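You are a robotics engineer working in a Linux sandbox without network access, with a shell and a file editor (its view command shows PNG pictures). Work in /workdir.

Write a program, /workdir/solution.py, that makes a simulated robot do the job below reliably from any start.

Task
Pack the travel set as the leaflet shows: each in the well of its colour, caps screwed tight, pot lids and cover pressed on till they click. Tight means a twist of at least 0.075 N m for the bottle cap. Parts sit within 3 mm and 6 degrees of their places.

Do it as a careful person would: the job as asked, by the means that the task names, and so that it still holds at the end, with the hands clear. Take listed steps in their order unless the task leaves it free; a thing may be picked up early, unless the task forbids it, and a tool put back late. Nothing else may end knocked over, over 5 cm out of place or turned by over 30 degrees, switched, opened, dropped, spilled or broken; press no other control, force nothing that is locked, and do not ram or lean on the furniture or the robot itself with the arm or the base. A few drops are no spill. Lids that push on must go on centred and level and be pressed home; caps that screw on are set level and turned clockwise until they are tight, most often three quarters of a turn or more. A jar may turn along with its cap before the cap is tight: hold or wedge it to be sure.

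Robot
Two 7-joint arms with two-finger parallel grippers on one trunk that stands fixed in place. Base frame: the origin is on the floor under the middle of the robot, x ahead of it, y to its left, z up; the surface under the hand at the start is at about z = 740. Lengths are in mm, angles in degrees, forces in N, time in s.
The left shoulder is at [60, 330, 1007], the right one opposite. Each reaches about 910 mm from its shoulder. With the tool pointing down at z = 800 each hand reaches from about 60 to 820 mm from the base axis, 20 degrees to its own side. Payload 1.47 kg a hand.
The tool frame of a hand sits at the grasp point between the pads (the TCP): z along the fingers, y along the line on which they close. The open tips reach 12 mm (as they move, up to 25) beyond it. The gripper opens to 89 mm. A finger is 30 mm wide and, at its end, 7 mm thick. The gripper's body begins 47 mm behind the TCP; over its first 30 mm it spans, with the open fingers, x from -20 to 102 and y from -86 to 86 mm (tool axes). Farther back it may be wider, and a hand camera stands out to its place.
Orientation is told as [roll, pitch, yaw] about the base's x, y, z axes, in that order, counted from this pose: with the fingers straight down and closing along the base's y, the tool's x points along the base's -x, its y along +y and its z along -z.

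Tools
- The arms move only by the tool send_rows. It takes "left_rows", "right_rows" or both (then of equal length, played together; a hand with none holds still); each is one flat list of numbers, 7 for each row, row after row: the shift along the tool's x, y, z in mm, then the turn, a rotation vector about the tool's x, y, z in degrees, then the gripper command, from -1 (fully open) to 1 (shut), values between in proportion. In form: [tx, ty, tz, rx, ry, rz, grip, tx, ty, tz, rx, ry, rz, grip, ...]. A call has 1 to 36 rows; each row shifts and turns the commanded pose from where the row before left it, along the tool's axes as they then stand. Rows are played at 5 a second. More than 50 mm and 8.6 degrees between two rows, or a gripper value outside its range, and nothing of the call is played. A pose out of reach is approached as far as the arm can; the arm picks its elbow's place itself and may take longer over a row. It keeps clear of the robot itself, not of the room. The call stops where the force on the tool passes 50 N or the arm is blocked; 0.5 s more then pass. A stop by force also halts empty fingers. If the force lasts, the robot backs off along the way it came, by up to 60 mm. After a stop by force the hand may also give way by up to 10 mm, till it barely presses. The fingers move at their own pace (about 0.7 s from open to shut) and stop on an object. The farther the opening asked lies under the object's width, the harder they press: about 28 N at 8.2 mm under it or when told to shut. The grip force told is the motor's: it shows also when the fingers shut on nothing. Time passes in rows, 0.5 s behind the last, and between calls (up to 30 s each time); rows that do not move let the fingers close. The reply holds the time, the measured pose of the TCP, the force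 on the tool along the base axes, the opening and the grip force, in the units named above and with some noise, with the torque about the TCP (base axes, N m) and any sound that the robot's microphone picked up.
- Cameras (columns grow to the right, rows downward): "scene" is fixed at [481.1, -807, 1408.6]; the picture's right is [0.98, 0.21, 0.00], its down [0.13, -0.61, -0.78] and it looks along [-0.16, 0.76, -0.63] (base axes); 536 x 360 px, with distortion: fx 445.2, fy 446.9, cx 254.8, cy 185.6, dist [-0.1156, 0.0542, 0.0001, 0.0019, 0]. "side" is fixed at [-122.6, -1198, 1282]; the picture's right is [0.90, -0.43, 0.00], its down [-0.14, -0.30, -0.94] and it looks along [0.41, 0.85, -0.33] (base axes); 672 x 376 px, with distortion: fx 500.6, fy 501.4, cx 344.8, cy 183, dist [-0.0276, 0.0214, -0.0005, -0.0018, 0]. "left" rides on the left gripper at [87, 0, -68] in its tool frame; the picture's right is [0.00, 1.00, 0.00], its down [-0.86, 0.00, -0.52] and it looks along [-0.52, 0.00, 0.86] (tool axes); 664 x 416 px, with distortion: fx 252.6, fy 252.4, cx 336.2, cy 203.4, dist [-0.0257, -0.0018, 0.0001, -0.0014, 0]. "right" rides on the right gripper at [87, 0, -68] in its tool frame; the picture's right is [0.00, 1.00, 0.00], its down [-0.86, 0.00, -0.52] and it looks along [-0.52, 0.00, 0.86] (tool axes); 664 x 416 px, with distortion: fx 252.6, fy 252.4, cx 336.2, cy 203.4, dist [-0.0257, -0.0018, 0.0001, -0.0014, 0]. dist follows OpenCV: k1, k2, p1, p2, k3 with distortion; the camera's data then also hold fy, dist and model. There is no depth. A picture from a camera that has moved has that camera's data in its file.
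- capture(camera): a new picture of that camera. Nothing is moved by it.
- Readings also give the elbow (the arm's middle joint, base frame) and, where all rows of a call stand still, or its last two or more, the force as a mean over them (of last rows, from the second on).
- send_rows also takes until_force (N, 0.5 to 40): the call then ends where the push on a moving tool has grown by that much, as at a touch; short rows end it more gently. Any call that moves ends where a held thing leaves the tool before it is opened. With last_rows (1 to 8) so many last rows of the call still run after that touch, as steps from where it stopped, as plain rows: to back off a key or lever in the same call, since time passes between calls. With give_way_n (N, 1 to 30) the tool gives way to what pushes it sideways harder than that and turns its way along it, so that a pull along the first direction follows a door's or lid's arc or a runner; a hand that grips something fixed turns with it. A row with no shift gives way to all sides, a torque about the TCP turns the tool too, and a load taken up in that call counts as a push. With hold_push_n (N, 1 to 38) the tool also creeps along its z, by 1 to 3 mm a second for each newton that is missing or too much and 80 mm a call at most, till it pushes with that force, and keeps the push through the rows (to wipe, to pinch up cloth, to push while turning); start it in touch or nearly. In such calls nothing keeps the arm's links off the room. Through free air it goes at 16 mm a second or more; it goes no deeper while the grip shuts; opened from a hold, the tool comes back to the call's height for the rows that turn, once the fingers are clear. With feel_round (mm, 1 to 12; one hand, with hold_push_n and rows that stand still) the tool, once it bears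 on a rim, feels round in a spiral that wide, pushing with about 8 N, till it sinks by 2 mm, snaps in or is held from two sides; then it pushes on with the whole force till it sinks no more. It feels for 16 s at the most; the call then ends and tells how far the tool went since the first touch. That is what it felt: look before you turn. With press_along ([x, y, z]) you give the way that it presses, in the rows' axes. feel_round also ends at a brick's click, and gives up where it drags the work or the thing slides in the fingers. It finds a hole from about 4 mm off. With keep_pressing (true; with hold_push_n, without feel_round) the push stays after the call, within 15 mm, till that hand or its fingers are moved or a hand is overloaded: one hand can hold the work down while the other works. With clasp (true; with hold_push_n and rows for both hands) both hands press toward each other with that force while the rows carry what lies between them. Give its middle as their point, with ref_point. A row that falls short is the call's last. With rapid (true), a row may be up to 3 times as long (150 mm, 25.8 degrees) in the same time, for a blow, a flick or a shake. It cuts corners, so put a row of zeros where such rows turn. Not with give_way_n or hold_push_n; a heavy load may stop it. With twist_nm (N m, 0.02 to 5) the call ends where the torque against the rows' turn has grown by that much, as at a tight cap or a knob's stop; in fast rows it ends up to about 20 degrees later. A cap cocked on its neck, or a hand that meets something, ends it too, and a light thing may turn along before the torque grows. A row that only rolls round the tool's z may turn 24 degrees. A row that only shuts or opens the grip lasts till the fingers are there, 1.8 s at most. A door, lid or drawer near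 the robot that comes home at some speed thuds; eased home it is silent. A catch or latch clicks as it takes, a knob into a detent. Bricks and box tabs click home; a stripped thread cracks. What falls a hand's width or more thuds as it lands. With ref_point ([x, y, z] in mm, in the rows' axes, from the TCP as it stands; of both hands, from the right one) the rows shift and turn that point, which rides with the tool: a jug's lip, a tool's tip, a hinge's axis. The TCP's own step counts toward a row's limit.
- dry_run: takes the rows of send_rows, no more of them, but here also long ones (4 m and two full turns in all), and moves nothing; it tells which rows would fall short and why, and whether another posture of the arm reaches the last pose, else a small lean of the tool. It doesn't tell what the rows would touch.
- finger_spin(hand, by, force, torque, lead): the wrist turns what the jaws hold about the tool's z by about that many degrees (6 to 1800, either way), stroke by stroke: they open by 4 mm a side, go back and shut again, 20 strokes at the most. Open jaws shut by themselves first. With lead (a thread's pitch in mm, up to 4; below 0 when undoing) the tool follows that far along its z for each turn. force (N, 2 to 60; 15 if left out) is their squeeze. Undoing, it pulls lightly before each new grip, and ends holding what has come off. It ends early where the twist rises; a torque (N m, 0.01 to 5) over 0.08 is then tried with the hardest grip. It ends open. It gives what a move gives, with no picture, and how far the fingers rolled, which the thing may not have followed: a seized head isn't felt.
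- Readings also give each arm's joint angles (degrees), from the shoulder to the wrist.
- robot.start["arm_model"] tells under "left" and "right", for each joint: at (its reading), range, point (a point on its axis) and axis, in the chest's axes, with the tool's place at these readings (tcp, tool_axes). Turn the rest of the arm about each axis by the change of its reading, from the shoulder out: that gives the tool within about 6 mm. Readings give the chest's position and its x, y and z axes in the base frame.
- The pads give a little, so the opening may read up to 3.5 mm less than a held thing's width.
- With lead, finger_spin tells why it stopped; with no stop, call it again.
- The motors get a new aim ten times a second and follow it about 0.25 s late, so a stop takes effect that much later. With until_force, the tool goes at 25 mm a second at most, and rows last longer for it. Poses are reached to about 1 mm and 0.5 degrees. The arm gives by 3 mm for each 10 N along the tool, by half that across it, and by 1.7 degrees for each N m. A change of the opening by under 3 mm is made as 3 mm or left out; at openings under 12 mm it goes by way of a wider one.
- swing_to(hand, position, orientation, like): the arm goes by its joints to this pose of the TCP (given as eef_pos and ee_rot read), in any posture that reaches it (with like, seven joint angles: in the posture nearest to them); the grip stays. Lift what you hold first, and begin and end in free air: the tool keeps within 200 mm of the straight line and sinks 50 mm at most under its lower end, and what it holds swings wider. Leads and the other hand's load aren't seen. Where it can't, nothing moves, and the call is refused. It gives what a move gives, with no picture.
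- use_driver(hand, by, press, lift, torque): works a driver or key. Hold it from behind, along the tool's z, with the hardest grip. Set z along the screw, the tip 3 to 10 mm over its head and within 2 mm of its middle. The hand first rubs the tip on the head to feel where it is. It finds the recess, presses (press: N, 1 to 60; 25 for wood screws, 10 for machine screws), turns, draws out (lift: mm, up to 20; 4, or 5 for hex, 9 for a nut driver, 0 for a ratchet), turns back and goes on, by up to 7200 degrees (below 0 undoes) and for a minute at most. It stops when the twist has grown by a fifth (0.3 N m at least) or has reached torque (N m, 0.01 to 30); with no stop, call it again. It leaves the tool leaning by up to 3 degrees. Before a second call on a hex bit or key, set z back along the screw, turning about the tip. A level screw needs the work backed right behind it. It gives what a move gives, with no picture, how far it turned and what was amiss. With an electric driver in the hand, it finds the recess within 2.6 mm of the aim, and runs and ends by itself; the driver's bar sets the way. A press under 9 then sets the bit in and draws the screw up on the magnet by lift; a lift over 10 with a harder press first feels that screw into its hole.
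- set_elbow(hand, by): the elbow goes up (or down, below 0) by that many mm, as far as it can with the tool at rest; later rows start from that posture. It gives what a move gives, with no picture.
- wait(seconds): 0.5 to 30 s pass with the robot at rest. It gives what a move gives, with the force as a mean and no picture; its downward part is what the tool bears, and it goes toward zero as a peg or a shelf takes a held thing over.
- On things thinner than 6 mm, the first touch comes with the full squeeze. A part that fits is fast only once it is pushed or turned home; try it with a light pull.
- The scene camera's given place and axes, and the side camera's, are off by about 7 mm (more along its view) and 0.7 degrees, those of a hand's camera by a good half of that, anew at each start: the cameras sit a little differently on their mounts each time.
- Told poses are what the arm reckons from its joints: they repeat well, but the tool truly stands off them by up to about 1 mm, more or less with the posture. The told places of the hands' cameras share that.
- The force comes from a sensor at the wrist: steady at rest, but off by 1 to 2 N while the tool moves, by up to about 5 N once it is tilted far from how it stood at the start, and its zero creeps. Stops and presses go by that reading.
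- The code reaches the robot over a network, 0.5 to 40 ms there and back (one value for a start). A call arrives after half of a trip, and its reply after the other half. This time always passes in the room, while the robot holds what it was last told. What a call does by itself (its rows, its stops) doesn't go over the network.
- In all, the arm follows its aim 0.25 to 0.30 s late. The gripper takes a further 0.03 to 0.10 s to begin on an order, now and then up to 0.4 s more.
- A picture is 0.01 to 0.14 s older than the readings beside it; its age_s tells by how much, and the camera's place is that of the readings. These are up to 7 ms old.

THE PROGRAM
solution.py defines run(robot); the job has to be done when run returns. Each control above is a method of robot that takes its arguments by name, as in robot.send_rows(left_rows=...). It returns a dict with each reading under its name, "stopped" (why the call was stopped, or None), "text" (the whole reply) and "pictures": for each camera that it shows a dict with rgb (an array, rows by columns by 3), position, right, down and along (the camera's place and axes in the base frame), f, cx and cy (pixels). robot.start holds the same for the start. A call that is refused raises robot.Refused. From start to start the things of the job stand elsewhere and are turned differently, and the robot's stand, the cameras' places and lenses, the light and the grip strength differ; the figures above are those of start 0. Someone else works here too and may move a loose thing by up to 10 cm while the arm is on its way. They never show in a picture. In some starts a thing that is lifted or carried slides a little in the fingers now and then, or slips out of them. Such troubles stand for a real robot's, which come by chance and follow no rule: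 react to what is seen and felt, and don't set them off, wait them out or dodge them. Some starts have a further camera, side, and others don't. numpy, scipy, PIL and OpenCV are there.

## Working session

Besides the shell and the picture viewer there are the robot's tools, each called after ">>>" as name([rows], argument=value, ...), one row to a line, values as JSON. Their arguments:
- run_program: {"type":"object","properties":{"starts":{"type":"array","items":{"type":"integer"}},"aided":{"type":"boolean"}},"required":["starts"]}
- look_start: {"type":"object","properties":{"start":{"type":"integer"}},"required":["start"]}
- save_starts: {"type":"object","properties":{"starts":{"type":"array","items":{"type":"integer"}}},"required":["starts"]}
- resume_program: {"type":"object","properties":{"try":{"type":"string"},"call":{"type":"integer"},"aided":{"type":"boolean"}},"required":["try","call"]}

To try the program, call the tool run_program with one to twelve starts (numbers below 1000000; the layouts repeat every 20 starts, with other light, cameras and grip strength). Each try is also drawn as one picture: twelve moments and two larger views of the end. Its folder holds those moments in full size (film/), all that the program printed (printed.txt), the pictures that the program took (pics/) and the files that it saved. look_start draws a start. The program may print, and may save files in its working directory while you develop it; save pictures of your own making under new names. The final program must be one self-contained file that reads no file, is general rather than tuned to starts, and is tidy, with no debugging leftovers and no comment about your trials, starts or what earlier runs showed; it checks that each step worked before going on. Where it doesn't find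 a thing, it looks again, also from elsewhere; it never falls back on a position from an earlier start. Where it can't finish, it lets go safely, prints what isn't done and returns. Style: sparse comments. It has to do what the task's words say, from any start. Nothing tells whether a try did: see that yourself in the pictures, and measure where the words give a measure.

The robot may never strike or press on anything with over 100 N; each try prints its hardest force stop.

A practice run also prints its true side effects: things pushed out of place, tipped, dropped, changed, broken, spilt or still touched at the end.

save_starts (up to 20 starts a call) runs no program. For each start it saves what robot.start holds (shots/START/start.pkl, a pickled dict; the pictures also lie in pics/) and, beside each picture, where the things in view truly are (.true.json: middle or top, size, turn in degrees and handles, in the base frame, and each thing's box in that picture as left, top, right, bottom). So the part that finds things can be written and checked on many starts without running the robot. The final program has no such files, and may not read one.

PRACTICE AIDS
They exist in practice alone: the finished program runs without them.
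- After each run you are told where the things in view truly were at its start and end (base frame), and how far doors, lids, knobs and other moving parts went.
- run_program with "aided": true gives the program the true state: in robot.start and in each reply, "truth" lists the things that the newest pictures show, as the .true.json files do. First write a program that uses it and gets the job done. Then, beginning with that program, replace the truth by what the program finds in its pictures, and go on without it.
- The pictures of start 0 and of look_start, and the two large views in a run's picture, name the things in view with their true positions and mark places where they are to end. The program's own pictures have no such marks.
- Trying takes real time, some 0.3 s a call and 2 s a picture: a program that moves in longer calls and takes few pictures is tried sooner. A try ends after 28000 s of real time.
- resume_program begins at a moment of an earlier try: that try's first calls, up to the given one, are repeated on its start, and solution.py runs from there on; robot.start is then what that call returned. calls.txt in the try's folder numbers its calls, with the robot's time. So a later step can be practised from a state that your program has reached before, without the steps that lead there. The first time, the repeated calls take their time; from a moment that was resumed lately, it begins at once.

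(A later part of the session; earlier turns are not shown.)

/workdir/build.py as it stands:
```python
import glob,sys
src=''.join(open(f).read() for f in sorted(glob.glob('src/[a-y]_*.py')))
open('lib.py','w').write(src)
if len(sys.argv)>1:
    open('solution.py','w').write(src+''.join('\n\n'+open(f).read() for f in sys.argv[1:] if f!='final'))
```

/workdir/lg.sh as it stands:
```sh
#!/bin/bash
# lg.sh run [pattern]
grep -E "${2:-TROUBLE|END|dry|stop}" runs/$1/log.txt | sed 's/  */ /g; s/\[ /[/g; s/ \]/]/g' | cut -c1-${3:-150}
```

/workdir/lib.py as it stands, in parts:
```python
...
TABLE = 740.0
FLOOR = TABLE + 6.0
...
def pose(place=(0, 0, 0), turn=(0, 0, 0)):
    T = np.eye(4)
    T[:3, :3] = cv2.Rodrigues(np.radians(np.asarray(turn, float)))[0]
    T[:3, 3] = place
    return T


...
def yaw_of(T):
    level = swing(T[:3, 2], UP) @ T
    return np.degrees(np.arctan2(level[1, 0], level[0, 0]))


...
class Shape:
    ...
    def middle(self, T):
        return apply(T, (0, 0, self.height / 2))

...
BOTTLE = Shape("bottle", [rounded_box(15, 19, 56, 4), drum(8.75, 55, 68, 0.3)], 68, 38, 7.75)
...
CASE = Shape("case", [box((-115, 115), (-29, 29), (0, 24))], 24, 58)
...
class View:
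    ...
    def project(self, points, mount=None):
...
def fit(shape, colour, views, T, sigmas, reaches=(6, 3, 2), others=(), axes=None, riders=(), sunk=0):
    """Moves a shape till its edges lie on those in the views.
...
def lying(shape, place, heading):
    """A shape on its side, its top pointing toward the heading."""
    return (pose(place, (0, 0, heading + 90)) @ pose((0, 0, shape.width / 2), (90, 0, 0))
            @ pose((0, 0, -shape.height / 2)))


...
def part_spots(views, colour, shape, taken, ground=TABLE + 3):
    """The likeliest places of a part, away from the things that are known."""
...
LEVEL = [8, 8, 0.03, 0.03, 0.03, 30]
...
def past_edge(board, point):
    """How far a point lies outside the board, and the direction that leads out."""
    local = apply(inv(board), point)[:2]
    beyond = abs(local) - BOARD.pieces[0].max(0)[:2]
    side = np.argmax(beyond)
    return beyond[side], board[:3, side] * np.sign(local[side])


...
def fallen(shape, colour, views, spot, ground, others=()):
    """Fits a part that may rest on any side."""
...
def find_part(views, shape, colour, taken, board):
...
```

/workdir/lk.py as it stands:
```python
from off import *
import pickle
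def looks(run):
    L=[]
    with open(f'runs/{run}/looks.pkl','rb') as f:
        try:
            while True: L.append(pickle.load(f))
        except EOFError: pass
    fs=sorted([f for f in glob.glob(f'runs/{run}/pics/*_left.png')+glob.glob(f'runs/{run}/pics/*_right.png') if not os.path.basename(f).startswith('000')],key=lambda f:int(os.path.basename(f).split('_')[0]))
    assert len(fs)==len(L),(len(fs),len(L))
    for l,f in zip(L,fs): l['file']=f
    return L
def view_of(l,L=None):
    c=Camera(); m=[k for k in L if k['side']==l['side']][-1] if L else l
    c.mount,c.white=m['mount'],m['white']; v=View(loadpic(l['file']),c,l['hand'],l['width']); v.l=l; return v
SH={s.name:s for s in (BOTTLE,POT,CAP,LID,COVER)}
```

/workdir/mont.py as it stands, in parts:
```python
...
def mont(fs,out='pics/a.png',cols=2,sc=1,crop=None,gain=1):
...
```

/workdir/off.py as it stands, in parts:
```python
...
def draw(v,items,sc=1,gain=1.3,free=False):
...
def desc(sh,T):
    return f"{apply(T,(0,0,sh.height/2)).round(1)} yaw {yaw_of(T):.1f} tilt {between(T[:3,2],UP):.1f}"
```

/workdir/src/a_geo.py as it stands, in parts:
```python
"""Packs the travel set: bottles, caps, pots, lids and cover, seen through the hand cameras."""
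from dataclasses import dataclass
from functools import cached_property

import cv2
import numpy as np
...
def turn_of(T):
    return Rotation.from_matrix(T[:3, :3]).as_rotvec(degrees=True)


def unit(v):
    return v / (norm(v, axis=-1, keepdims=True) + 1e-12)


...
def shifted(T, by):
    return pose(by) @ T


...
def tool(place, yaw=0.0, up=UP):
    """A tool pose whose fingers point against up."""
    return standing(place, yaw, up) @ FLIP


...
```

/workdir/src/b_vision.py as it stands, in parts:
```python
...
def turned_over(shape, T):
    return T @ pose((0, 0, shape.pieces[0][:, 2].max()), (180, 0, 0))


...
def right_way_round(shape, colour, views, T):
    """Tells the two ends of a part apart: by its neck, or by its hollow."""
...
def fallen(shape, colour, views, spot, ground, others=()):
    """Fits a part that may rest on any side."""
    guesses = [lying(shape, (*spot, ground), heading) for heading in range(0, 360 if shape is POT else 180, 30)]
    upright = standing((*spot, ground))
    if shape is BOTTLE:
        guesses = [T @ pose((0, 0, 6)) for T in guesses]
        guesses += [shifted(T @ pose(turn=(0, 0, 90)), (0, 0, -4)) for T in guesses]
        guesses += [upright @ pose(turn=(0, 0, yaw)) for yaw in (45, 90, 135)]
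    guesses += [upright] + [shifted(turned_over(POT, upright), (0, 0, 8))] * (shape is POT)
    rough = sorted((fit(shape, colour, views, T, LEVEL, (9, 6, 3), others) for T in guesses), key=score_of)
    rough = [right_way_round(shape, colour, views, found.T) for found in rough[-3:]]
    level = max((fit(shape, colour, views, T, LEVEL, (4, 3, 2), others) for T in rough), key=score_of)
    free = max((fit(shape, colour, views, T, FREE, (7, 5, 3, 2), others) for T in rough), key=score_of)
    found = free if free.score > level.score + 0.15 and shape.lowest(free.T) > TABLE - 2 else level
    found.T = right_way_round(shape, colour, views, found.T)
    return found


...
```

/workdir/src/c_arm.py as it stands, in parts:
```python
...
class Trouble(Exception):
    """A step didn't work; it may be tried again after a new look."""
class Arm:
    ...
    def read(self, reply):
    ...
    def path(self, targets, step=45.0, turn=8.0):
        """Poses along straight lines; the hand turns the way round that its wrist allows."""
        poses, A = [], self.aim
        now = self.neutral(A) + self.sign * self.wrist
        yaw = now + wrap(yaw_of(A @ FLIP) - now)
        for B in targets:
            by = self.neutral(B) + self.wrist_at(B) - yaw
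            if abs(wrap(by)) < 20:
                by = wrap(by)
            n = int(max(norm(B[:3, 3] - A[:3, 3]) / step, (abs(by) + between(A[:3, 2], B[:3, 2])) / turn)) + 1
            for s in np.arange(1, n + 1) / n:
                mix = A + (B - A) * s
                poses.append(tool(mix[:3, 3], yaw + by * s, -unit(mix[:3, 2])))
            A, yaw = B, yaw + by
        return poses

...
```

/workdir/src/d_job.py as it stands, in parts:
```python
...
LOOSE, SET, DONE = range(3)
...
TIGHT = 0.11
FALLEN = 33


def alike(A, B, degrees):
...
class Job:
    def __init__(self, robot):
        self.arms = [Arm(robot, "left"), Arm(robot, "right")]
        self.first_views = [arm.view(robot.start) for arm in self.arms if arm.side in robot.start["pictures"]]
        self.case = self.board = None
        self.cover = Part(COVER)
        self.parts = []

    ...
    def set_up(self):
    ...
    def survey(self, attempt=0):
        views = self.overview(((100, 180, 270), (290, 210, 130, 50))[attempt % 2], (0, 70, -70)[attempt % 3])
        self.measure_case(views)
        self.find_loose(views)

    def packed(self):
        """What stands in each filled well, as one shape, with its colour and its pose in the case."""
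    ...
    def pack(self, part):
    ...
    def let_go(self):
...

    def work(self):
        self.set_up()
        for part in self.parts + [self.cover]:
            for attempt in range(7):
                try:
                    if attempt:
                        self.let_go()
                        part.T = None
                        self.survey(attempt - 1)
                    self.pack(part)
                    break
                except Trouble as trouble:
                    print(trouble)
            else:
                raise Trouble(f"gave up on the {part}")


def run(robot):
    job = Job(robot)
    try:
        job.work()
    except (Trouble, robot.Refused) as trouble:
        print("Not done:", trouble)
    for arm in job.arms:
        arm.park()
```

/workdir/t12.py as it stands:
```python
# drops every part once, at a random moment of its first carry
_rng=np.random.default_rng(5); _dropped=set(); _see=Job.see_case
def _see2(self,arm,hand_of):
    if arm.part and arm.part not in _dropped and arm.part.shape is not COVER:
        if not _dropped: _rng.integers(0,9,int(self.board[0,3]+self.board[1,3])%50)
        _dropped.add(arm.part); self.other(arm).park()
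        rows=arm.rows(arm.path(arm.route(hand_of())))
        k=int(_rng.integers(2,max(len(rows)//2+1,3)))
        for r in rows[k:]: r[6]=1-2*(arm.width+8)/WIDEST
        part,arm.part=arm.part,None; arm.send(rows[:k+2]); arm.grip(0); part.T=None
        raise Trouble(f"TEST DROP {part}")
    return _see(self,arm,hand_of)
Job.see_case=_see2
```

```bash
cd /workdir && cat > v12.py <<'EOF'
from lk import *
import lib
L=looks('025_start3')
for sl in (slice(28,34),slice(48,52)):
    vs=[view_of(l) for l in L[sl]]; l=L[sl][-1]
    others=[(SH[n],T) for n,c,w,T,st in l['parts'][:-1] if T is not None and st==0 and (n,c)!=('bottle','blue')]+[(CASE,l['case'])]
    spots=part_spots(vs,'blue',BOTTLE,others); print(spots)
    f=find_part(vs,BOTTLE,'blue',others,l['board']); print(desc(BOTTLE,f.T),f.score,f.count, l['board'][:3,3],yaw_of(l['board']))
    for s in spots:
        for g in (FLOOR,TABLE):
            f2=fallen(BOTTLE,'blue',vs,s,g,others); print('  ',s,g,past_edge(l['board'],(*s,0))[0],desc(BOTTLE,f2.T),f2.score,f2.count)
mont([draw(v,[(BOTTLE,f.T)]) for v in vs])
EOF
python v12.py
```

```text
[array([ 407., -217.]), array([ 431., -244.]), array([ 305., -112.])]
[ 419.8 -235.1  759. ] yaw -133.6 tilt 90.0 0.475177304964539 134 [431.34651577 -38.52351392 739.66769229] -95.25977871435978
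   [ 407. -217.] 746.0 29.87824394950553 [ 412.3 -221.1  768. ] yaw -149.8 tilt 180.0 0.31896551724137934 74
   [ 407. -217.] 740.0 29.87824394950553 [ 408.8 -224.5  759. ] yaw -134.4 tilt 90.0 0.4410480349344978 101
   [ 431. -244.] 746.0 54.5644371646479 [ 419.4 -235.6  765. ] yaw -143.7 tilt 90.0 0.33807829181494664 95
   [ 431. -244.] 740.0 54.5644371646479 [ 419.8 -235.1  759. ] yaw -133.6 tilt 90.0 0.475177304964539 134
   [ 305. -112.] 746.0 -25.96446944844746 [ 307.4 -103.7  761. ] yaw 50.0 tilt 90.0 0.12 27
   [ 305. -112.] 740.0 -25.96446944844746 [ 303.1 -109.3  755. ] yaw 15.4 tilt 90.0 0.1452991452991453 34
[array([ 404., -220.]), array([ 431., -244.]), array([ 317., -106.])]
[ 412.7 -228.1  759. ] yaw -133.4 tilt 90.0 0.49393939393939396 163 [431.34651577 -38.52351392 739.66769229] -95.25977871435978
   [ 404. -220.] 746.0 33.14062652825726 [ 412.7 -228.1  758.4] yaw -133.5 tilt 89.0 0.4817073170731707 158
   [ 404. -220.] 740.0 33.14062652825726 [ 412.7 -228.1  759. ] yaw -133.4 tilt 90.0 0.49393939393939396 163
   [ 431. -244.] 746.0 54.5644371646479 [ 423.8 -238.5  758.6] yaw -133.2 tilt 89.8 0.3965014577259475 136
   [ 431. -244.] 740.0 54.5644371646479 [ 423.  -237.7  759. ] yaw -133.2 tilt 90.0 0.4110787172011662 141
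   [ 317. -106.] 746.0 -37.36391153129745 [310.4 -85.8 761. ] yaw -152.3 tilt 90.0 0.1625 13
   [ 317. -106.] 740.0 -37.36391153129745 [305.3 -85.7 759. ] yaw 118.0 tilt 90.0 0.1323529411764706 9
```

View /workdir/pics/a.png

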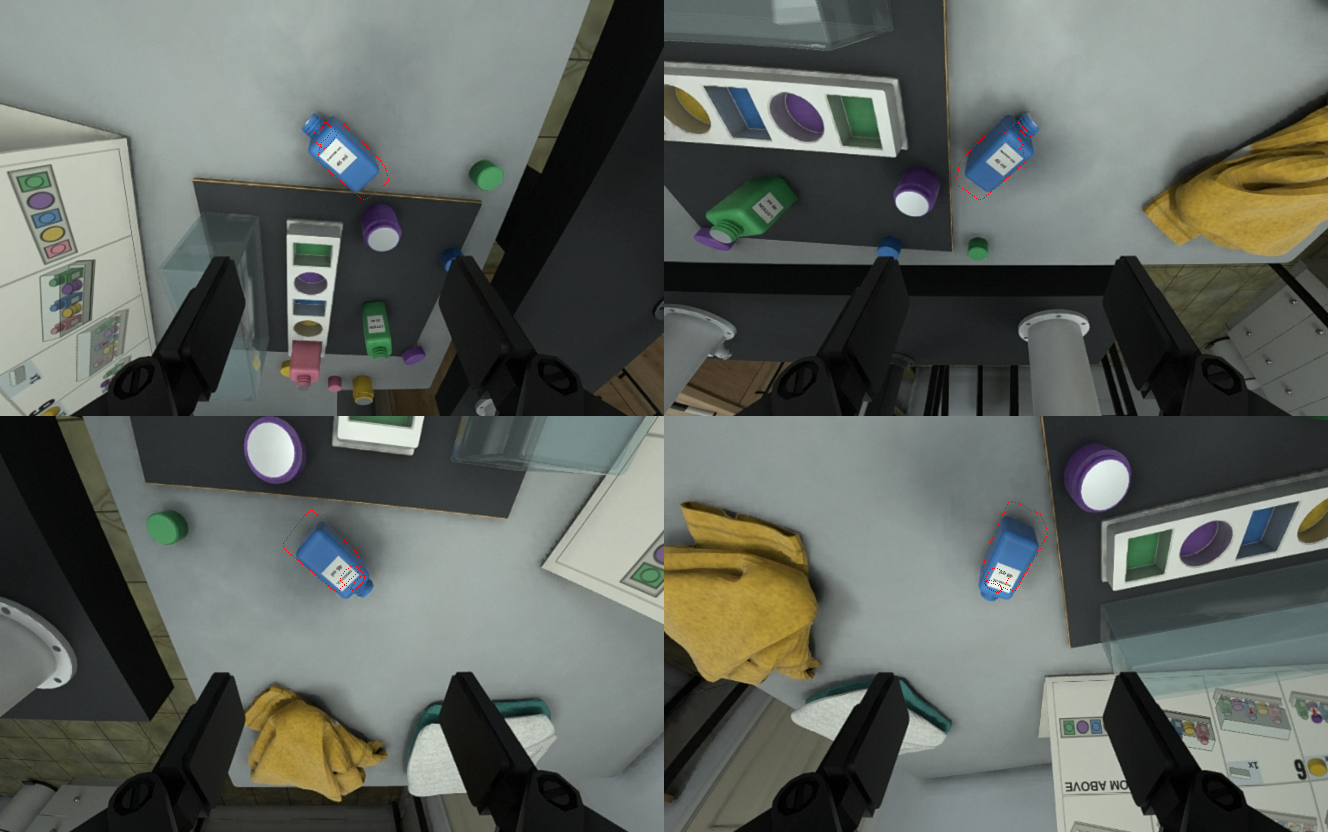

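```bash
cd /workdir && cat > v12.py <<'EOF'
from lk import *
import lib
L=looks('025_start3')
for sl in (slice(28,34),slice(48,52)):
    vs=[view_of(l) for l in L[sl]]; l=L[sl][-1]
    others=[(SH[n],T) for n,c,w,T,st in l['parts'][:-1] if T is not None and st==0 and (n,c)!=('bottle','blue')]+[(CASE,l['case'])]
    T0=lying(BOTTLE,(421,-235,740),-43.6)
    print(desc(BOTTLE,T0))
    for d in (-12,-8,-4,0,4,8,12):
      for T in (T0@pose((0,0,d)),):
        f=fit(BOTTLE,'blue',vs,T,LEVEL,(9,6,3),others); g=fit(BOTTLE,'blue',vs,f.T,LEVEL,(4,3,2),others)
        print(d,desc(BOTTLE,f.T),round(f.score,2),desc(BOTTLE,g.T),round(g.score,2))
f=fit(BOTTLE,'blue',vs,T0,LEVEL,(4,3,2),others)
ims=[]
for v in vs:
    im=draw(v,[(BOTTLE,f.T)],4); u=(v.project(BOTTLE.middle(f.T))*4).astype(int); ims.append(im[max(u[1]-250,0):u[1]+250,u[0]-250:u[0]+250])
mont(ims)
EOF
python v12.py
```

```text
[ 421. -235.  759.] yaw 46.4 tilt 90.0
-12 [ 417.5 -233.   759. ] yaw 46.8 tilt 90.0 0.56 [ 421.2 -236.3  759. ] yaw 46.3 tilt 90.0 0.88
-8 [ 421.2 -236.5  759. ] yaw 46.4 tilt 90.0 0.88 [ 421.3 -236.4  759. ] yaw 46.3 tilt 90.0 0.87
-4 [ 421.2 -236.4  759. ] yaw 46.4 tilt 90.0 0.86 [ 421.3 -236.4  759. ] yaw 46.3 tilt 90.0 0.86
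0 [ 421.2 -236.5  759. ] yaw 46.4 tilt 90.0 0.87 [ 421.3 -236.5  759. ] yaw 46.3 tilt 90.0 0.87
4 [ 421.3 -236.5  759. ] yaw 46.4 tilt 90.0 0.86 [ 421.3 -236.4  759. ] yaw 46.3 tilt 90.0 0.86
8 [ 421.3 -236.5  759. ] yaw 46.4 tilt 90.0 0.86 [ 421.3 -236.4  759. ] yaw 46.3 tilt 90.0 0.85
12 [ 421.3 -236.5  759. ] yaw 46.4 tilt 90.0 0.86 [ 421.3 -236.5  759. ] yaw 46.3 tilt 90.0 0.87
[ 421. -235.  759.] yaw 46.4 tilt 90.0
-12 [ 416.8 -231.9  759. ] yaw 46.6 tilt 90.0 0.55 [ 421.  -235.9  759. ] yaw 46.7 tilt 90.0 0.94
-8 [ 421.  -235.9  759. ] yaw 46.7 tilt 90.0 0.89 [ 421.  -235.9  759. ] yaw 46.7 tilt 90.0 0.93
-4 [ 421.  -235.9  759. ] yaw 46.7 tilt 90.0 0.89 [ 421.  -235.9  759. ] yaw 46.7 tilt 90.0 0.92
0 [ 421.  -235.9  759. ] yaw 46.7 tilt 90.0 0.89 [ 421.  -235.9  759. ] yaw 46.7 tilt 90.0 0.93
4 [ 421.  -235.9  759. ] yaw 46.7 tilt 90.0 0.89 [ 421.  -235.9  759. ] yaw 46.7 tilt 90.0 0.92
8 [ 421.  -235.9  759. ] yaw 46.7 tilt 90.0 0.9 [ 421.  -235.9  759. ] yaw 46.7 tilt 90.0 0.92
12 [ 423.3 -238.   759. ] yaw 46.8 tilt 90.0 0.61 [ 421.  -235.9  759. ] yaw 46.7 tilt 90.0 0.92
```

View /workdir/pics/a.png

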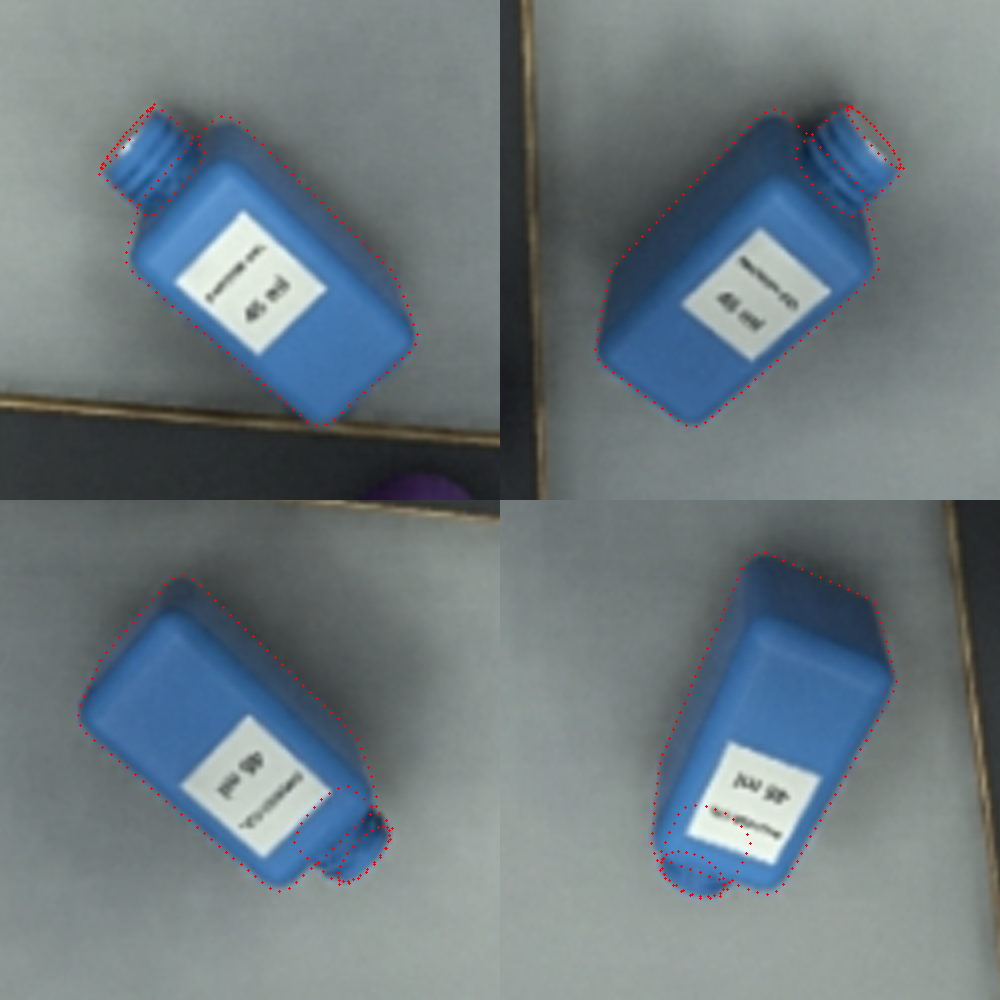

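```bash
cd /workdir && cp -r src bak/src_025 && python - <<'EOF'
import re
p='src/b_vision.py'; s=open(p).read()
old=s[s.index("    rough = sorted((fit(shape, colour, views, T, LEVEL, (9, 6, 3), others) for T in guesses), key=score_of)"):s.index("    level = max((fit(shape, colour, views, T, LEVEL, (4, 3, 2), others) for T in rough)")]
new='''
    def likeliest(poses):
        fits = sorted((fit(shape, colour, views, T, LEVEL, (9, 6, 3), others) for T in poses), key=score_of)
        return [right_way_round(shape, colour, views, found.T) for found in fits[-3:]]

    rough = likeliest(guesses)
    if shape is BOTTLE:
        rough = likeliest(shifted(end, T[:3, 2] * [by, by, 0]) for T in rough for by in (-14, 0, 14)
                          for end in (T, turned_over(shape, T)))
'''
s=s.replace(old,new); open(p,'w').write(s)
p='src/c_arm.py'; s=open(p).read()
old=s[s.index("            n = int(max(norm(B[:3, 3] - A[:3, 3]) / step"):s.index("            A, yaw = B, yaw + by")]
new='''            for n in count(int(max(norm(B[:3, 3] - A[:3, 3]) / step, abs(by) / turn)) + 1):
                mixes = [(A + (B - A) * s, yaw + by * s) for s in np.arange(1, n + 1) / n]
                leg = [tool(mix[:3, 3], angle, -unit(mix[:3, 2])) for mix, angle in mixes]
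                if all(norm(turn_of(inv(P) @ Q)) < turn for P, Q in zip([A] + leg, leg)):
                    break
            poses += leg
'''
s=s.replace(old,new); open(p,'w').write(s)
p='src/a_geo.py'; s=open(p).read()
s=s.replace("from functools import cached_property\n","from functools import cached_property\nfrom itertools import count\n"); open(p,'w').write(s)
EOF
grep -n "count" src/*.py | head -30; python build.py; cat > v12.py <<'EOF'
from lk import *
L=looks('025_start3')
for sl in (slice(28,34),slice(34,42),slice(48,52),slice(60,64)):
    vs=[view_of(l) for l in L[sl]]; l=L[sl][-1]
    others=[(SH[n],T) for n,c,w,T,st in l['parts'][:-1] if T is not None and st==0 and (n,c)!=('bottle','blue')]+[(CASE,l['case'])]
    t=time.time(); f=find_part(vs,BOTTLE,'blue',others,l['board']); print(desc(BOTTLE,f.T),f.score,f.count,time.time()-t)
EOF
python v12.py; ./lg.sh 025_start8 "found|TROUBLE|take|feel|PACK|TRUE" | tail -n +12; ./lg.sh 025_start11 "found|TROUBLE|take|feel|PACK|TRUE" | tail -n +12
```

```text
src/a_geo.py:4:from itertools import count
src/b_vision.py:307:    count: int
src/b_vision.py:311:        return self.score > 0.6 and self.count >= 25
src/b_vision.py:360:    count = int(np.sum(abs(errors) < 1.3))
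src/b_vision.py:361:    return Fit(placed(x), count / expected, count)
src/b_vision.py:377:    count = int(np.sum(abs(errors) < 1))
src/b_vision.py:378:    return Fit(T, count / max(sum(s.expected for s in sets), 1), count)
src/c_arm.py:57:            for n in count(int(max(norm(B[:3, 3] - A[:3, 3]) / step, abs(by) / turn)) + 1):
src/d_job.py:293:        if found.score < 0.55 or found.count < 20 or norm((found.T - part.T)[:3, 3]) > 4:
src/d_job.py:413:        return found.score > 0.5 and found.count > 12 and norm((found.T - seat)[:3, 3]) < 3
[ 421.3 -236.4  759. ] yaw -133.7 tilt 90.0 0.871900826446281 211 10.714286804199219
[ 421.  -236.4  759. ] yaw -133.5 tilt 90.0 0.857707509881423 217 13.24323034286499
[ 421.  -235.9  759. ] yaw -133.3 tilt 90.0 0.9298780487804879 305 6.23350715637207
[ 420.9 -236.   759. ] yaw -133.2 tilt 90.0 0.9300911854103343 306 5.874994993209839
[46 60s] PACK pink bottle
[54 82s] feel pick right [496.1 -286.7 797.9] left 1.2 off [0.1 0.1] [-0.1 0.1 0.1]
[55 83s] take pink bottle right w30.1 yaw -177 pitch 0 j7 8.2 [-0.2 0. 24.]
[56 83s] TRUE held pink bottle off [-0. 0.3 -0.] tilt 0 est 0
[60 88s] TROUBLE TEST DROP pink bottle
[69 99s] TRUE new travel bottle [485.0, -212.0, 780.0] tilt 0
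[84 113s] found pink bottle stage 0 [484.9 -211.9 780.] y92.1 t0.0 true [485.0, -212.0, 780.0] t0
[84 113s] found cover stage 0 [561.7 -33.3 773.7] y90.7 t90.0 true [562.0, -33.0, 775.0] t90
[84 113s] PACK pink bottle
[93 130s] feel pick right [485.1 -211.7 802.5] left -0.2 off [0.2 -0.1] [-0.2 0.1 0.3]
[94 131s] take pink bottle right w30.1 yaw -178 pitch 0 j7 24.5 [-0.3 -0. 22.6]
[95 131s] TRUE held pink bottle off [0.1 0.4 0.] tilt 0 est 0
[98 135s] TRUE held pink bottle off [0.6 -0.1 -0.4] tilt 0 est 0
[103 145s] feel put_in right [453.7 21.3 808.6] left -0.0 off [-0. -0.4] [0.4 0.7 0.3]
[106 148s] PACK blue bottle
[114 159s] feel pick right [340.4 -113. 800.2] left -1.9 off [-0.5 -0.4] [0.1 0.4 0.2]
[115 160s] take blue bottle right w38.1 yaw -99 pitch 0 j7 -51.5 [0.5 0. 20.3]
[116 160s] TRUE held blue bottle off [0.6 0.4 0.] tilt 0 est 0
[119 164s] TROUBLE TEST DROP blue bottle
[128 174s] TRUE new travel bottle [346.0, -108.0, 780.0] tilt 0
[143 189s] found blue bottle stage 0 [345.6 -108.8 780.] y76.9 t0.0 true [346.0, -108.0, 780.0] t0
[143 189s] found cover stage 0 [561.9 -33.3 773.4] y90.7 t90.0 true [562.0, -33.0, 775.0] t90
[143 189s] PACK blue bottle
[152 206s] feel pick right [345.4 -108.8 800.2] left -1.9 off [0.4 -0.1] [0.5 0.2 0.3]
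[153 208s] take blue bottle right w38.1 yaw -103 pitch 0 j7 -55.6 [-0.5 0. 20.2]
[154 208s] TRUE held blue bottle off [0.4 0.3 -0.] tilt 0 est 0
[158 212s] TRUE held blue bottle off [1.7 -0.1 -0.2] tilt 0 est 0
[163 223s] feel put_in right [452.8 -64. 806.3] left 0.1 off [-0.2 0.] [-0.5 -0.4 3.2]
[167 227s] PACK green bottle
[175 238s] feel pick right [399.4 -279.2 796.2] left 0.1 off [-0.5 -0.2] [0.2 0.7 -0.1]
[176 239s] take green bottle right w38.1 yaw -146 pitch -0 j7 -38.9 [0.6 0. 22.3]
[177 239s] TRUE held green bottle off [0.1 -0. -0.] tilt 0 est 0
[180 243s] TROUBLE TEST DROP green bottle
[189 253s] TRUE new travel bottle [433.0, -354.0, 759.0] tilt 90
[204 268s] found green bottle stage 0 [433. -355.2 759.] y-155.7 t90.0 true [433.0, -354.0, 759.0] t90
[204 268s] found cover stage 0 [561.8 -33.2 773.6] y90.7 t90.0 true [562.0, -33.0, 775.0] t90
[204 268s] PACK green bottle
[218 289s] found green bottle stage 0 [433.1 -354.2 758.1] y-155.2 t88.9 true [433.0, -354.0, 759.0] t90
[226 309s] feel pick right [437.3 -362.4 769.9] left -0.7 off [0.7 -0.3] [0. 0.6 0.6]
[227 311s] take green bottle right w30.1 yaw 115 pitch -35 j7 38.6 [-0.7 0. 15.]
[235 329s] feel set_aside right [347.4 -74.2 790.5] left 1.5 off [1.5 -0.6] [-0.2 0.1 0.7]
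[240 337s] TRUE new travel bottle [357.0, -75.0, 780.0] tilt 0
[46 57s] PACK pink bottle
[54 80s] feel pick right [414.2 -342.5 795.5] left -0.6 off [-0.1 0.1] [0.2 0.1 0.]
[55 81s] take pink bottle right w38.0 yaw 138 pitch 0 j7 42.1 [-0. 0. 21.7]
[56 81s] TRUE held pink bottle off [0.8 -0.2 -0.] tilt 0 est 0
[59 87s] TROUBLE TEST DROP pink bottle
[83 112s] found pink bottle stage 0 [405.7 -204.9 784.3] y179.3 t114.4 true [406.0, -194.0, 789.0] t66
[83 112s] found cover stage 0 [489.9 -120.5 785.5] y-89.4 t0.1 true [490.0, -120.0, 786.0] t0
[83 112s] PACK pink bottle
[97 138s] found pink bottle stage 0 [406.1 -194.1 789.3] y179.7 t65.7 true [406.0, -194.0, 789.0] t66
[105 152s] feel pick right [405.7 -194. 806.9] left -0.0 off [0.2 -0.1] [0.4 -0.1 -0.2]
[106 153s] take pink bottle right w30.0 yaw -90 pitch -0 j7 -66.5 [-0.1 0. 17.4]
[114 168s] feel set_aside right [258.6 -84.4 781.] left 0.5 off [-0.2 -0.2] [0.4 -0.1 -0.1]
[119 177s] TRUE new travel bottle [259.0, -92.0, 765.0] tilt 90
```

```bash
cd /workdir && python - <<'EOF'
p='src/a_geo.py'; s=open(p).read()
s=s.replace("from itertools import count\n","").replace("from dataclasses import dataclass\n","import itertools\nfrom dataclasses import dataclass\n"); open(p,'w').write(s)
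p='src/c_arm.py'; s=open(p).read()
s=s.replace("for n in count(","for n in itertools.count("); open(p,'w').write(s)
p='src/d_job.py'; s=open(p).read()
old=s[s.index("    def work(self):"):]
new='''    def work(self):
        self.set_up()
        for part in self.parts + [self.cover]:
            for attempt in range(ATTEMPTS):
                try:
                    if attempt:
                        self.let_go()
                        part.T = None
                        self.survey(attempt - 1)
                    self.pack(part)
                    break
                except self.troubles as trouble:
                    print(trouble)
            else:
                raise Trouble(f"gave up on the {part}")

    def withdraw(self):
        for step in [self.let_go] * 2 + [arm.park for arm in self.arms]:
            try:
                step()
            except self.troubles as trouble:
                print(trouble)


def run(robot):
    job = Job(robot)
    try:
        job.work()
    except job.troubles as trouble:
        print(trouble)
    job.withdraw()
    left = [str(part) for part in job.parts + [job.cover] if part.stage != DONE]
    print("Not done: " + (", ".join(left) if job.parts else "nothing is packed") if left else "The set is packed.")
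'''
s=s.replace(old,new).replace("FALLEN = 33\n","FALLEN = 33\nATTEMPTS = 7\n")
s=s.replace("        self.case = self.board = None\n","        self.troubles = (Trouble, robot.Refused)\n        self.case = self.board = None\n")
open(p,'w').write(s)
EOF
python build.py dev.py t12.py && python -c "import ast;ast.parse(open('solution.py').read())"
```

```text
(no output)
```

>>> run_program(starts=[3,8,11], aided=true)

```text
start 3: the program ran to its end; ended at 1648 s after 1163 calls; force stops 0; side effects: none; picture: runs/026_start3/film.png
truly, at the start (base frame, mm): travel case middle [455.0, -41.0, 758.0], turned -95.0 degrees; travel bottle middle [370.0, -93.0, 780.0], turned -95.0 degrees; cream pot middle [374.0, 213.0, 757.0], turned 3.0 degrees; travel bottle middle [383.0, -228.0, 774.0], turned 43.0 degrees; cream pot middle [379.0, -156.0, 763.0], turned -95.0 degrees; travel bottle middle [372.0, -6.0, 780.0], turned 9.0 degrees; bottle cap middle [425.0, 209.0, 748.0], turned 1.0 degrees; pot lid middle [498.0, 158.0, 746.0], turned -160.0 degrees; bottle cap middle [289.0, -103.0, 754.0], turned -152.0 degrees; pot lid middle [297.0, 111.0, 751.0], turned 92.0 degrees; bottle cap middle [281.0, -206.0, 748.0], turned -64.0 degrees; case cover middle [542.0, -49.0, 786.0], turned -95.0 degrees; black work board middle [430.0, -38.0, 743.0], turned -95.0 degrees; yellow t-shirt middle [382.0, -502.0, 763.0], its own corners (two of the hem, then the upper outer ends) [[293.0, -522.0, 742.0], [363.0, -581.0, 755.0], [437.0, -590.0, 751.0], [347.0, -401.0, 741.0]], the middle of its top edge [489.0, -535.0, 754.0], 24% lying open; travel leaflet middle [760.0, -69.0, 873.0], turned -107.0 degrees
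truly, at the end (base frame, mm): travel case middle [461.0, -38.0, 758.0], turned -92.0 degrees; travel bottle middle [464.0, 47.0, 786.0], turned -93.0 degrees; cream pot middle [463.0, 4.0, 769.0], turned -79.0 degrees; travel bottle middle [461.0, -38.0, 786.0], turned 85.0 degrees; cream pot middle [459.0, -81.0, 769.0], turned -43.0 degrees; travel bottle middle [458.0, -124.0, 786.0], turned 85.0 degrees; bottle cap middle [464.0, 47.0, 817.0], turned 152.0 degrees; pot lid middle [463.0, 4.0, 786.0], turned -40.0 degrees; bottle cap middle [461.0, -38.0, 817.0], turned -106.0 degrees; pot lid middle [459.0, -81.0, 786.0], turned 48.0 degrees; bottle cap middle [458.0, -124.0, 817.0], turned -70.0 degrees; case cover middle [461.0, -38.0, 792.0], turned -92.0 degrees; yellow t-shirt middle [382.0, -502.0, 763.0], its own corners (two of the hem, then the upper outer ends) [[293.0, -522.0, 742.0], [363.0, -581.0, 755.0], [437.0, -590.0, 751.0], [347.0, -401.0, 741.0]], the middle of its top edge [489.0, -535.0, 754.0], 24% lying open; folded white t-shirt middle [618.0, -514.0, 770.0], turned -89.0 degrees; folded teal t-shirt middle [624.0, -508.0, 750.0], turned -91.0 degrees
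TEST DROP pink bottle
TEST DROP blue bottle
TEST DROP green bottle
the green bottle slid in the fingers
TEST DROP pink cap
TEST DROP blue cap
TEST DROP green cap
TEST DROP yellow pot
TEST DROP purple pot
TEST DROP yellow lid
TEST DROP purple lid
the cover slipped out of the fingers
The set is packed.

start 8: the program ran to its end; ended at 714 s after 519 calls; force stops 0; side effects: none; picture: runs/026_start8/film.png
truly, at the start (base frame, mm): travel case middle [453.0, -65.0, 758.0], turned -90.0 degrees; travel bottle middle [496.0, -286.0, 774.0], turned 93.0 degrees; cream pot middle [355.0, 12.0, 763.0], turned -76.0 degrees; travel bottle middle [341.0, -112.0, 780.0], turned 81.0 degrees; cream pot middle [343.0, -202.0, 763.0], turned 111.0 degrees; travel bottle middle [400.0, -279.0, 774.0], turned 34.0 degrees; bottle cap middle [289.0, -283.0, 748.0], turned -179.0 degrees; pot lid middle [313.0, 146.0, 746.0], turned -21.0 degrees; bottle cap middle [294.0, -187.0, 754.0], turned 93.0 degrees; pot lid middle [302.0, -16.0, 752.0], turned 87.0 degrees; bottle cap middle [444.0, 142.0, 748.0], turned -112.0 degrees; case cover middle [562.0, -33.0, 775.0], turned 91.0 degrees; black work board middle [428.0, -65.0, 743.0], turned -90.0 degrees; yellow t-shirt middle [382.0, -552.0, 763.0], its own corners (two of the hem, then the upper outer ends) [[293.0, -572.0, 742.0], [363.0, -631.0, 755.0], [438.0, -640.0, 751.0], [347.0, -451.0, 741.0]], the middle of its top edge [489.0, -585.0, 754.0], 24% lying open; folded white t-shirt middle [618.0, -564.0, 770.0], turned -89.0 degrees; folded teal t-shirt middle [624.0, -558.0, 750.0], turned -91.0 degrees
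truly, at the end (base frame, mm): travel case middle [453.0, -64.0, 758.0], turned -90.0 degrees; travel bottle middle [454.0, 23.0, 786.0], turned 90.0 degrees; cream pot middle [355.0, 12.0, 763.0], turned -76.0 degrees; travel bottle middle [454.0, -63.0, 786.0], turned 90.0 degrees; cream pot middle [343.0, -202.0, 763.0], turned 111.0 degrees; travel bottle middle [454.0, -150.0, 786.0], turned 90.0 degrees; bottle cap middle [79.0, -152.0, 54.0], turned -48.0 degrees; pot lid middle [313.0, 146.0, 746.0], turned -21.0 degrees; bottle cap middle [294.0, -187.0, 754.0], turned 93.0 degrees; pot lid middle [302.0, -16.0, 752.0], turned 87.0 degrees; bottle cap middle [444.0, 142.0, 748.0], turned -112.0 degrees; case cover middle [562.0, -33.0, 775.0], turned 91.0 degrees; yellow t-shirt middle [382.0, -552.0, 763.0], its own corners (two of the hem, then the upper outer ends) [[293.0, -572.0, 742.0], [363.0, -631.0, 755.0], [438.0, -640.0, 751.0], [347.0, -451.0, 741.0]], the middle of its top edge [489.0, -585.0, 754.0], 24% lying open; folded white t-shirt middle [618.0, -564.0, 770.0], turned -89.0 degrees; folded teal t-shirt middle [624.0, -558.0, 750.0], turned -91.0 degrees
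TEST DROP pink bottle
TEST DROP blue bottle
TEST DROP green bottle
TEST DROP pink cap
the pink cap wasn't found
the pink cap wasn't found
the pink cap wasn't found
the pink cap wasn't found
the pink cap wasn't found
the pink cap wasn't found
gave up on the pink cap
Not done: pink cap, blue cap, green cap, yellow pot, purple pot, yellow lid, purple lid, cover

start 11: the program ran to its end; ended at 498 s after 286 calls; force stops 0; side effects: none; picture: runs/026_start11/film.png
truly, at the start (base frame, mm): travel case middle [403.0, -121.0, 758.0], turned -89.0 degrees; travel bottle middle [415.0, -342.0, 774.0], turned -42.0 degrees; cream pot middle [264.0, 90.0, 757.0], turned 128.0 degrees; travel bottle middle [332.0, -143.0, 780.0], turned -96.0 degrees; cream pot middle [300.0, -335.0, 757.0], turned 95.0 degrees; travel bottle middle [428.0, -269.0, 780.0], turned -106.0 degrees; bottle cap middle [241.0, -6.0, 754.0], turned -14.0 degrees; pot lid middle [406.0, 109.0, 746.0], turned -1.0 degrees; bottle cap middle [258.0, -212.0, 754.0], turned 32.0 degrees; pot lid middle [403.0, 32.0, 751.0], turned -83.0 degrees; bottle cap middle [322.0, -3.0, 754.0], turned -107.0 degrees; case cover middle [490.0, -120.0, 786.0], turned -89.0 degrees; travel leaflet middle [669.0, -35.0, 873.0], turned -87.0 degrees; black work board middle [378.0, -121.0, 743.0], turned -89.0 degrees
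truly, at the end (base frame, mm): travel case middle [403.0, -121.0, 758.0], turned -89.0 degrees; travel bottle middle [403.0, -196.0, 790.0], turned 1.0 degrees; cream pot middle [264.0, 90.0, 757.0], turned 128.0 degrees; travel bottle middle [332.0, -143.0, 780.0], turned -96.0 degrees; cream pot middle [300.0, -335.0, 757.0], turned 95.0 degrees; travel bottle middle [428.0, -269.0, 780.0], turned -106.0 degrees; bottle cap middle [241.0, -6.0, 754.0], turned -14.0 degrees; pot lid middle [406.0, 109.0, 746.0], turned -1.0 degrees; bottle cap middle [258.0, -212.0, 754.0], turned 32.0 degrees; pot lid middle [403.0, 32.0, 751.0], turned -83.0 degrees; bottle cap middle [322.0, -3.0, 754.0], turned -107.0 degrees; case cover middle [490.0, -120.0, 786.0], turned -89.0 degrees; yellow t-shirt middle [332.0, -602.0, 763.0], its own corners (two of the hem, then the upper outer ends) [[243.0, -622.0, 742.0], [313.0, -681.0, 755.0], [388.0, -690.0, 751.0], [297.0, -501.0, 741.0]], the middle of its top edge [439.0, -635.0, 754.0], 24% lying open; folded white t-shirt middle [568.0, -614.0, 770.0], turned -89.0 degrees; folded teal t-shirt middle [575.0, -608.0, 750.0], turned -91.0 degrees
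TEST DROP pink bottle
the pink bottle wasn't found
the pink bottle wasn't found
the pink bottle wasn't found
the pink bottle wasn't found
the pink bottle wasn't found
the pink bottle wasn't found
gave up on the pink bottle
Not done: pink bottle, blue bottle, green bottle, pink cap, blue cap, green cap, yellow pot, purple pot, yellow lid, purple lid, cover
```

```bash
cd /workdir && ./lg.sh 026_start11 "found|TROUBLE|take|feel|PACK|TRUE" | tail -n +12 | head -14; ./lg.sh 026_start3 "found [pbgy]|TROUBLE|take|PACK|snap|click" 120 | tail -n +11 | awk 'NR>12' | head -90; cat > v12.py <<'EOF'
from lk import *
L=looks('026_start11')
Ls=[l for l in L if l['call']>59][:6]
mont([draw(view_of(l),[]) for l in Ls],cols=2,sc=0.9)
EOF
python v12.py
```

```text
[46 55s] PACK pink bottle
[54 78s] feel pick right [414.6 -342.5 795.3] left -0.8 off [0.1 -0.2] [0.4 0.1 -0.3]
[55 80s] take pink bottle right w38.0 yaw 138 pitch 0 j7 42.6 [-0.2 -0. 21.4]
[56 80s] TRUE held pink bottle off [0. 0.8 -0.] tilt 0 est 0
[59 85s] TROUBLE TEST DROP pink bottle
[83 111s] found pink bottle stage 0 [402.2 -191.8 789.] y-179.1 t90.0 true [403.0, -196.0, 790.0] t53
[83 111s] found cover stage 0 [489.7 -120.3 785.6] y-89.4 t0.1 true [490.0, -120.0, 786.0] t0
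[83 111s] PACK pink bottle
[97 146s] found pink bottle stage 0 None 
[97 146s] TROUBLE the pink bottle wasn't found
[127 190s] found pink bottle stage 0 None 
[127 190s] found cover stage 0 [489.8 -120.4 785.5] y-89.4 t0.1 true [490.0, -120.0, 786.0] t0
[127 190s] PACK pink bottle
[127 190s] TROUBLE the pink bottle wasn't found
[156 211s] found blue bottle stage 0 [419.6 -259.4 755.] y96.2 t90.0 true [420.0, -259.0, 755.0] t90
[165 237s] take blue bottle right w38.1 yaw 96 pitch -35 j7 36.4 [0.2 0. 18.2]
[191 279s] found blue bottle stage 0 [373.4 88.2 780.] y-5.3 t0.0 true [373.0, 88.0, 780.0] t0
[200 294s] take blue bottle left w38.1 yaw 174 pitch -0 j7 29.5 [0. 0. 21.1]
[212 313s] PACK green bottle
[221 324s] take green bottle left w30.0 yaw 100 pitch -0 j7 -38.9 [0. 0. 23.]
[225 328s] TROUBLE TEST DROP green bottle
[249 353s] found green bottle stage 0 [377.2 -19.9 780.] y22.0 t0.0 true [377.0, -20.0, 780.0] t0
[249 353s] PACK green bottle
[259 371s] take green bottle right w38.1 yaw -158 pitch 0 j7 23.8 [0.2 0. 22.6]
[263 376s] TROUBLE the green bottle slid in the fingers
[302 424s] found green bottle stage 0 [360.9 -40.1 780.] y84.5 t0.0 true [361.0, -40.0, 780.0] t0
[302 424s] PACK green bottle
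[312 444s] take green bottle right w38.1 yaw -96 pitch 0 j7 -39.5 [0.1 0. 21.5]
[324 460s] PACK pink cap
[334 477s] take pink cap left w24.9 yaw 160 pitch -0 j7 -3.5 [-0.2 -0. 20.6]
[338 482s] TROUBLE TEST DROP pink cap
[362 506s] found pink cap stage 0 [445.9 128.6 748.5] y-6.7 t0.0 true [446.0, 129.0, 748.0] t0
[362 506s] PACK pink cap
[372 524s] take pink cap left w24.3 yaw -98 pitch 0 j7 114.4 [-0. 0. 21.2]
[433 626s] PACK blue cap
[443 643s] take blue cap right w24.9 yaw -133 pitch -0 j7 -3.5 [0.5 0. 20.7]
[447 648s] TROUBLE TEST DROP blue cap
[471 673s] found blue cap stage 0 [313.2 -92.5 754.5] y13.1 t0.0 true [313.0, -92.0, 754.0] t0
[471 673s] PACK blue cap
[481 693s] take blue cap right w24.9 yaw -134 pitch 0 j7 -2.7 [0.6 -0. 22.6]
[541 793s] PACK green cap
[550 806s] take green cap right w24.9 yaw -136 pitch -0 j7 -18.5 [-0.3 0. 22.3]
[554 810s] TROUBLE TEST DROP green cap
[578 835s] found green cap stage 0 [246.7 -271.3 748.5] y-175.2 t180.0 true [247.0, -271.0, 748.0] t180
[578 835s] PACK green cap
[592 853s] found green cap stage 0 [247.3 -270.9 748.5] y-118.5 t180.0 true [247.0, -271.0, 748.0] t180
[608 876s] take green cap left w24.9 yaw 112 pitch 55 j7 -0.2 [-8.2 0. 24.2]
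[634 916s] found green cap stage 0 [302.7 -78.8 758.5] y173.7 t90.0 true [303.0, -78.0, 758.0] t90
[643 932s] take green cap right w24.9 yaw -96 pitch -35 j7 -31.1 [-3.9 -0. 25.]
[669 969s] found green cap stage 0 [369. -43.3 754.5] y-43.7 t0.0 true [369.0, -43.0, 754.0] t0
[678 983s] take green cap right w24.9 yaw -88 pitch -0 j7 -9.4 [-0.1 -0. 20.8]
[740 1081s] PACK yellow pot
[750 1097s] take yellow pot left w35.7 yaw 155 pitch -0 j7 45.0 [-0. -0. 22.1]
[754 1101s] TROUBLE TEST DROP yellow pot
[778 1126s] found yellow pot stage 0 [388.2 189.2 757.5] y-10.8 t0.0 true [388.0, 189.0, 757.0] t0
[778 1126s] PACK yellow pot
[788 1145s] take yellow pot left w36.0 yaw 155 pitch -0 j7 42.9 [-0.3 0. 22.5]
[802 1163s] PACK purple pot
[813 1182s] take purple pot right w35.7 yaw -103 pitch -0 j7 2.0 [-0.4 0. 21.8]
[817 1186s] TROUBLE TEST DROP purple pot
[841 1211s] found purple pot stage 0 [384. -143.8 763.5] y8.3 t0.0 true [384.0, -143.0, 763.0] t0
[841 1211s] PACK purple pot
[851 1231s] take purple pot right w36.0 yaw -147 pitch -0 j7 27.7 [-0.3 0. 22.8]
[863 1247s] PACK yellow lid
[873 1264s] take yellow lid left w36.0 yaw 168 pitch 0 j7 55.6 [-0.3 0. 22.8]
[878 1270s] TROUBLE TEST DROP yellow lid
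[902 1295s] found yellow lid stage 0 [486.9 112.4 750.6] y-25.8 t16.6 true [486.0, 113.0, 751.0] t16
[902 1295s] PACK yellow lid
[912 1313s] take yellow lid left w36.9 yaw -108 pitch -16 j7 114.9 [-0.3 0. 23.6]
[934 1354s] take yellow lid right w36.3 yaw -52 pitch -0 j7 -37.6 [-0.4 0. 21.9]
[961 1387s] ['heard: snap'] ['press', 'pack', '_p']
[966 1392s] PACK purple lid
[976 1408s] take purple lid left w36.0 yaw 145 pitch -0 j7 50.1 [0.3 -0. 19.9]
[980 1412s] TROUBLE TEST DROP purple lid
[1004 1437s] found purple lid stage 0 [322.6 86.8 752.] y3.2 t0.0 true [323.0, 87.0, 752.0] t0
[1004 1437s] PACK purple lid
[1014 1457s] take purple lid left w36.0 yaw 142 pitch 0 j7 38.1 [-0.3 0. 21.6]
[1043 1494s] ['heard: snap'] ['press', 'pack', '_p']
[1049 1500s] PACK cover
[1074 1534s] take cover right w57.9 yaw -95 pitch -0 j7 -70.9 [-32.4 -0. 37.3]
[1077 1536s] TROUBLE the cover slipped out of the fingers
[1101 1562s] PACK cover
[1126 1595s] take cover right w57.9 yaw -92 pitch -0 j7 -57.2 [-32.2 0. 36.8]
[1151 1634s] ['heard: snap'] ['press', 'pack', '_p']
```

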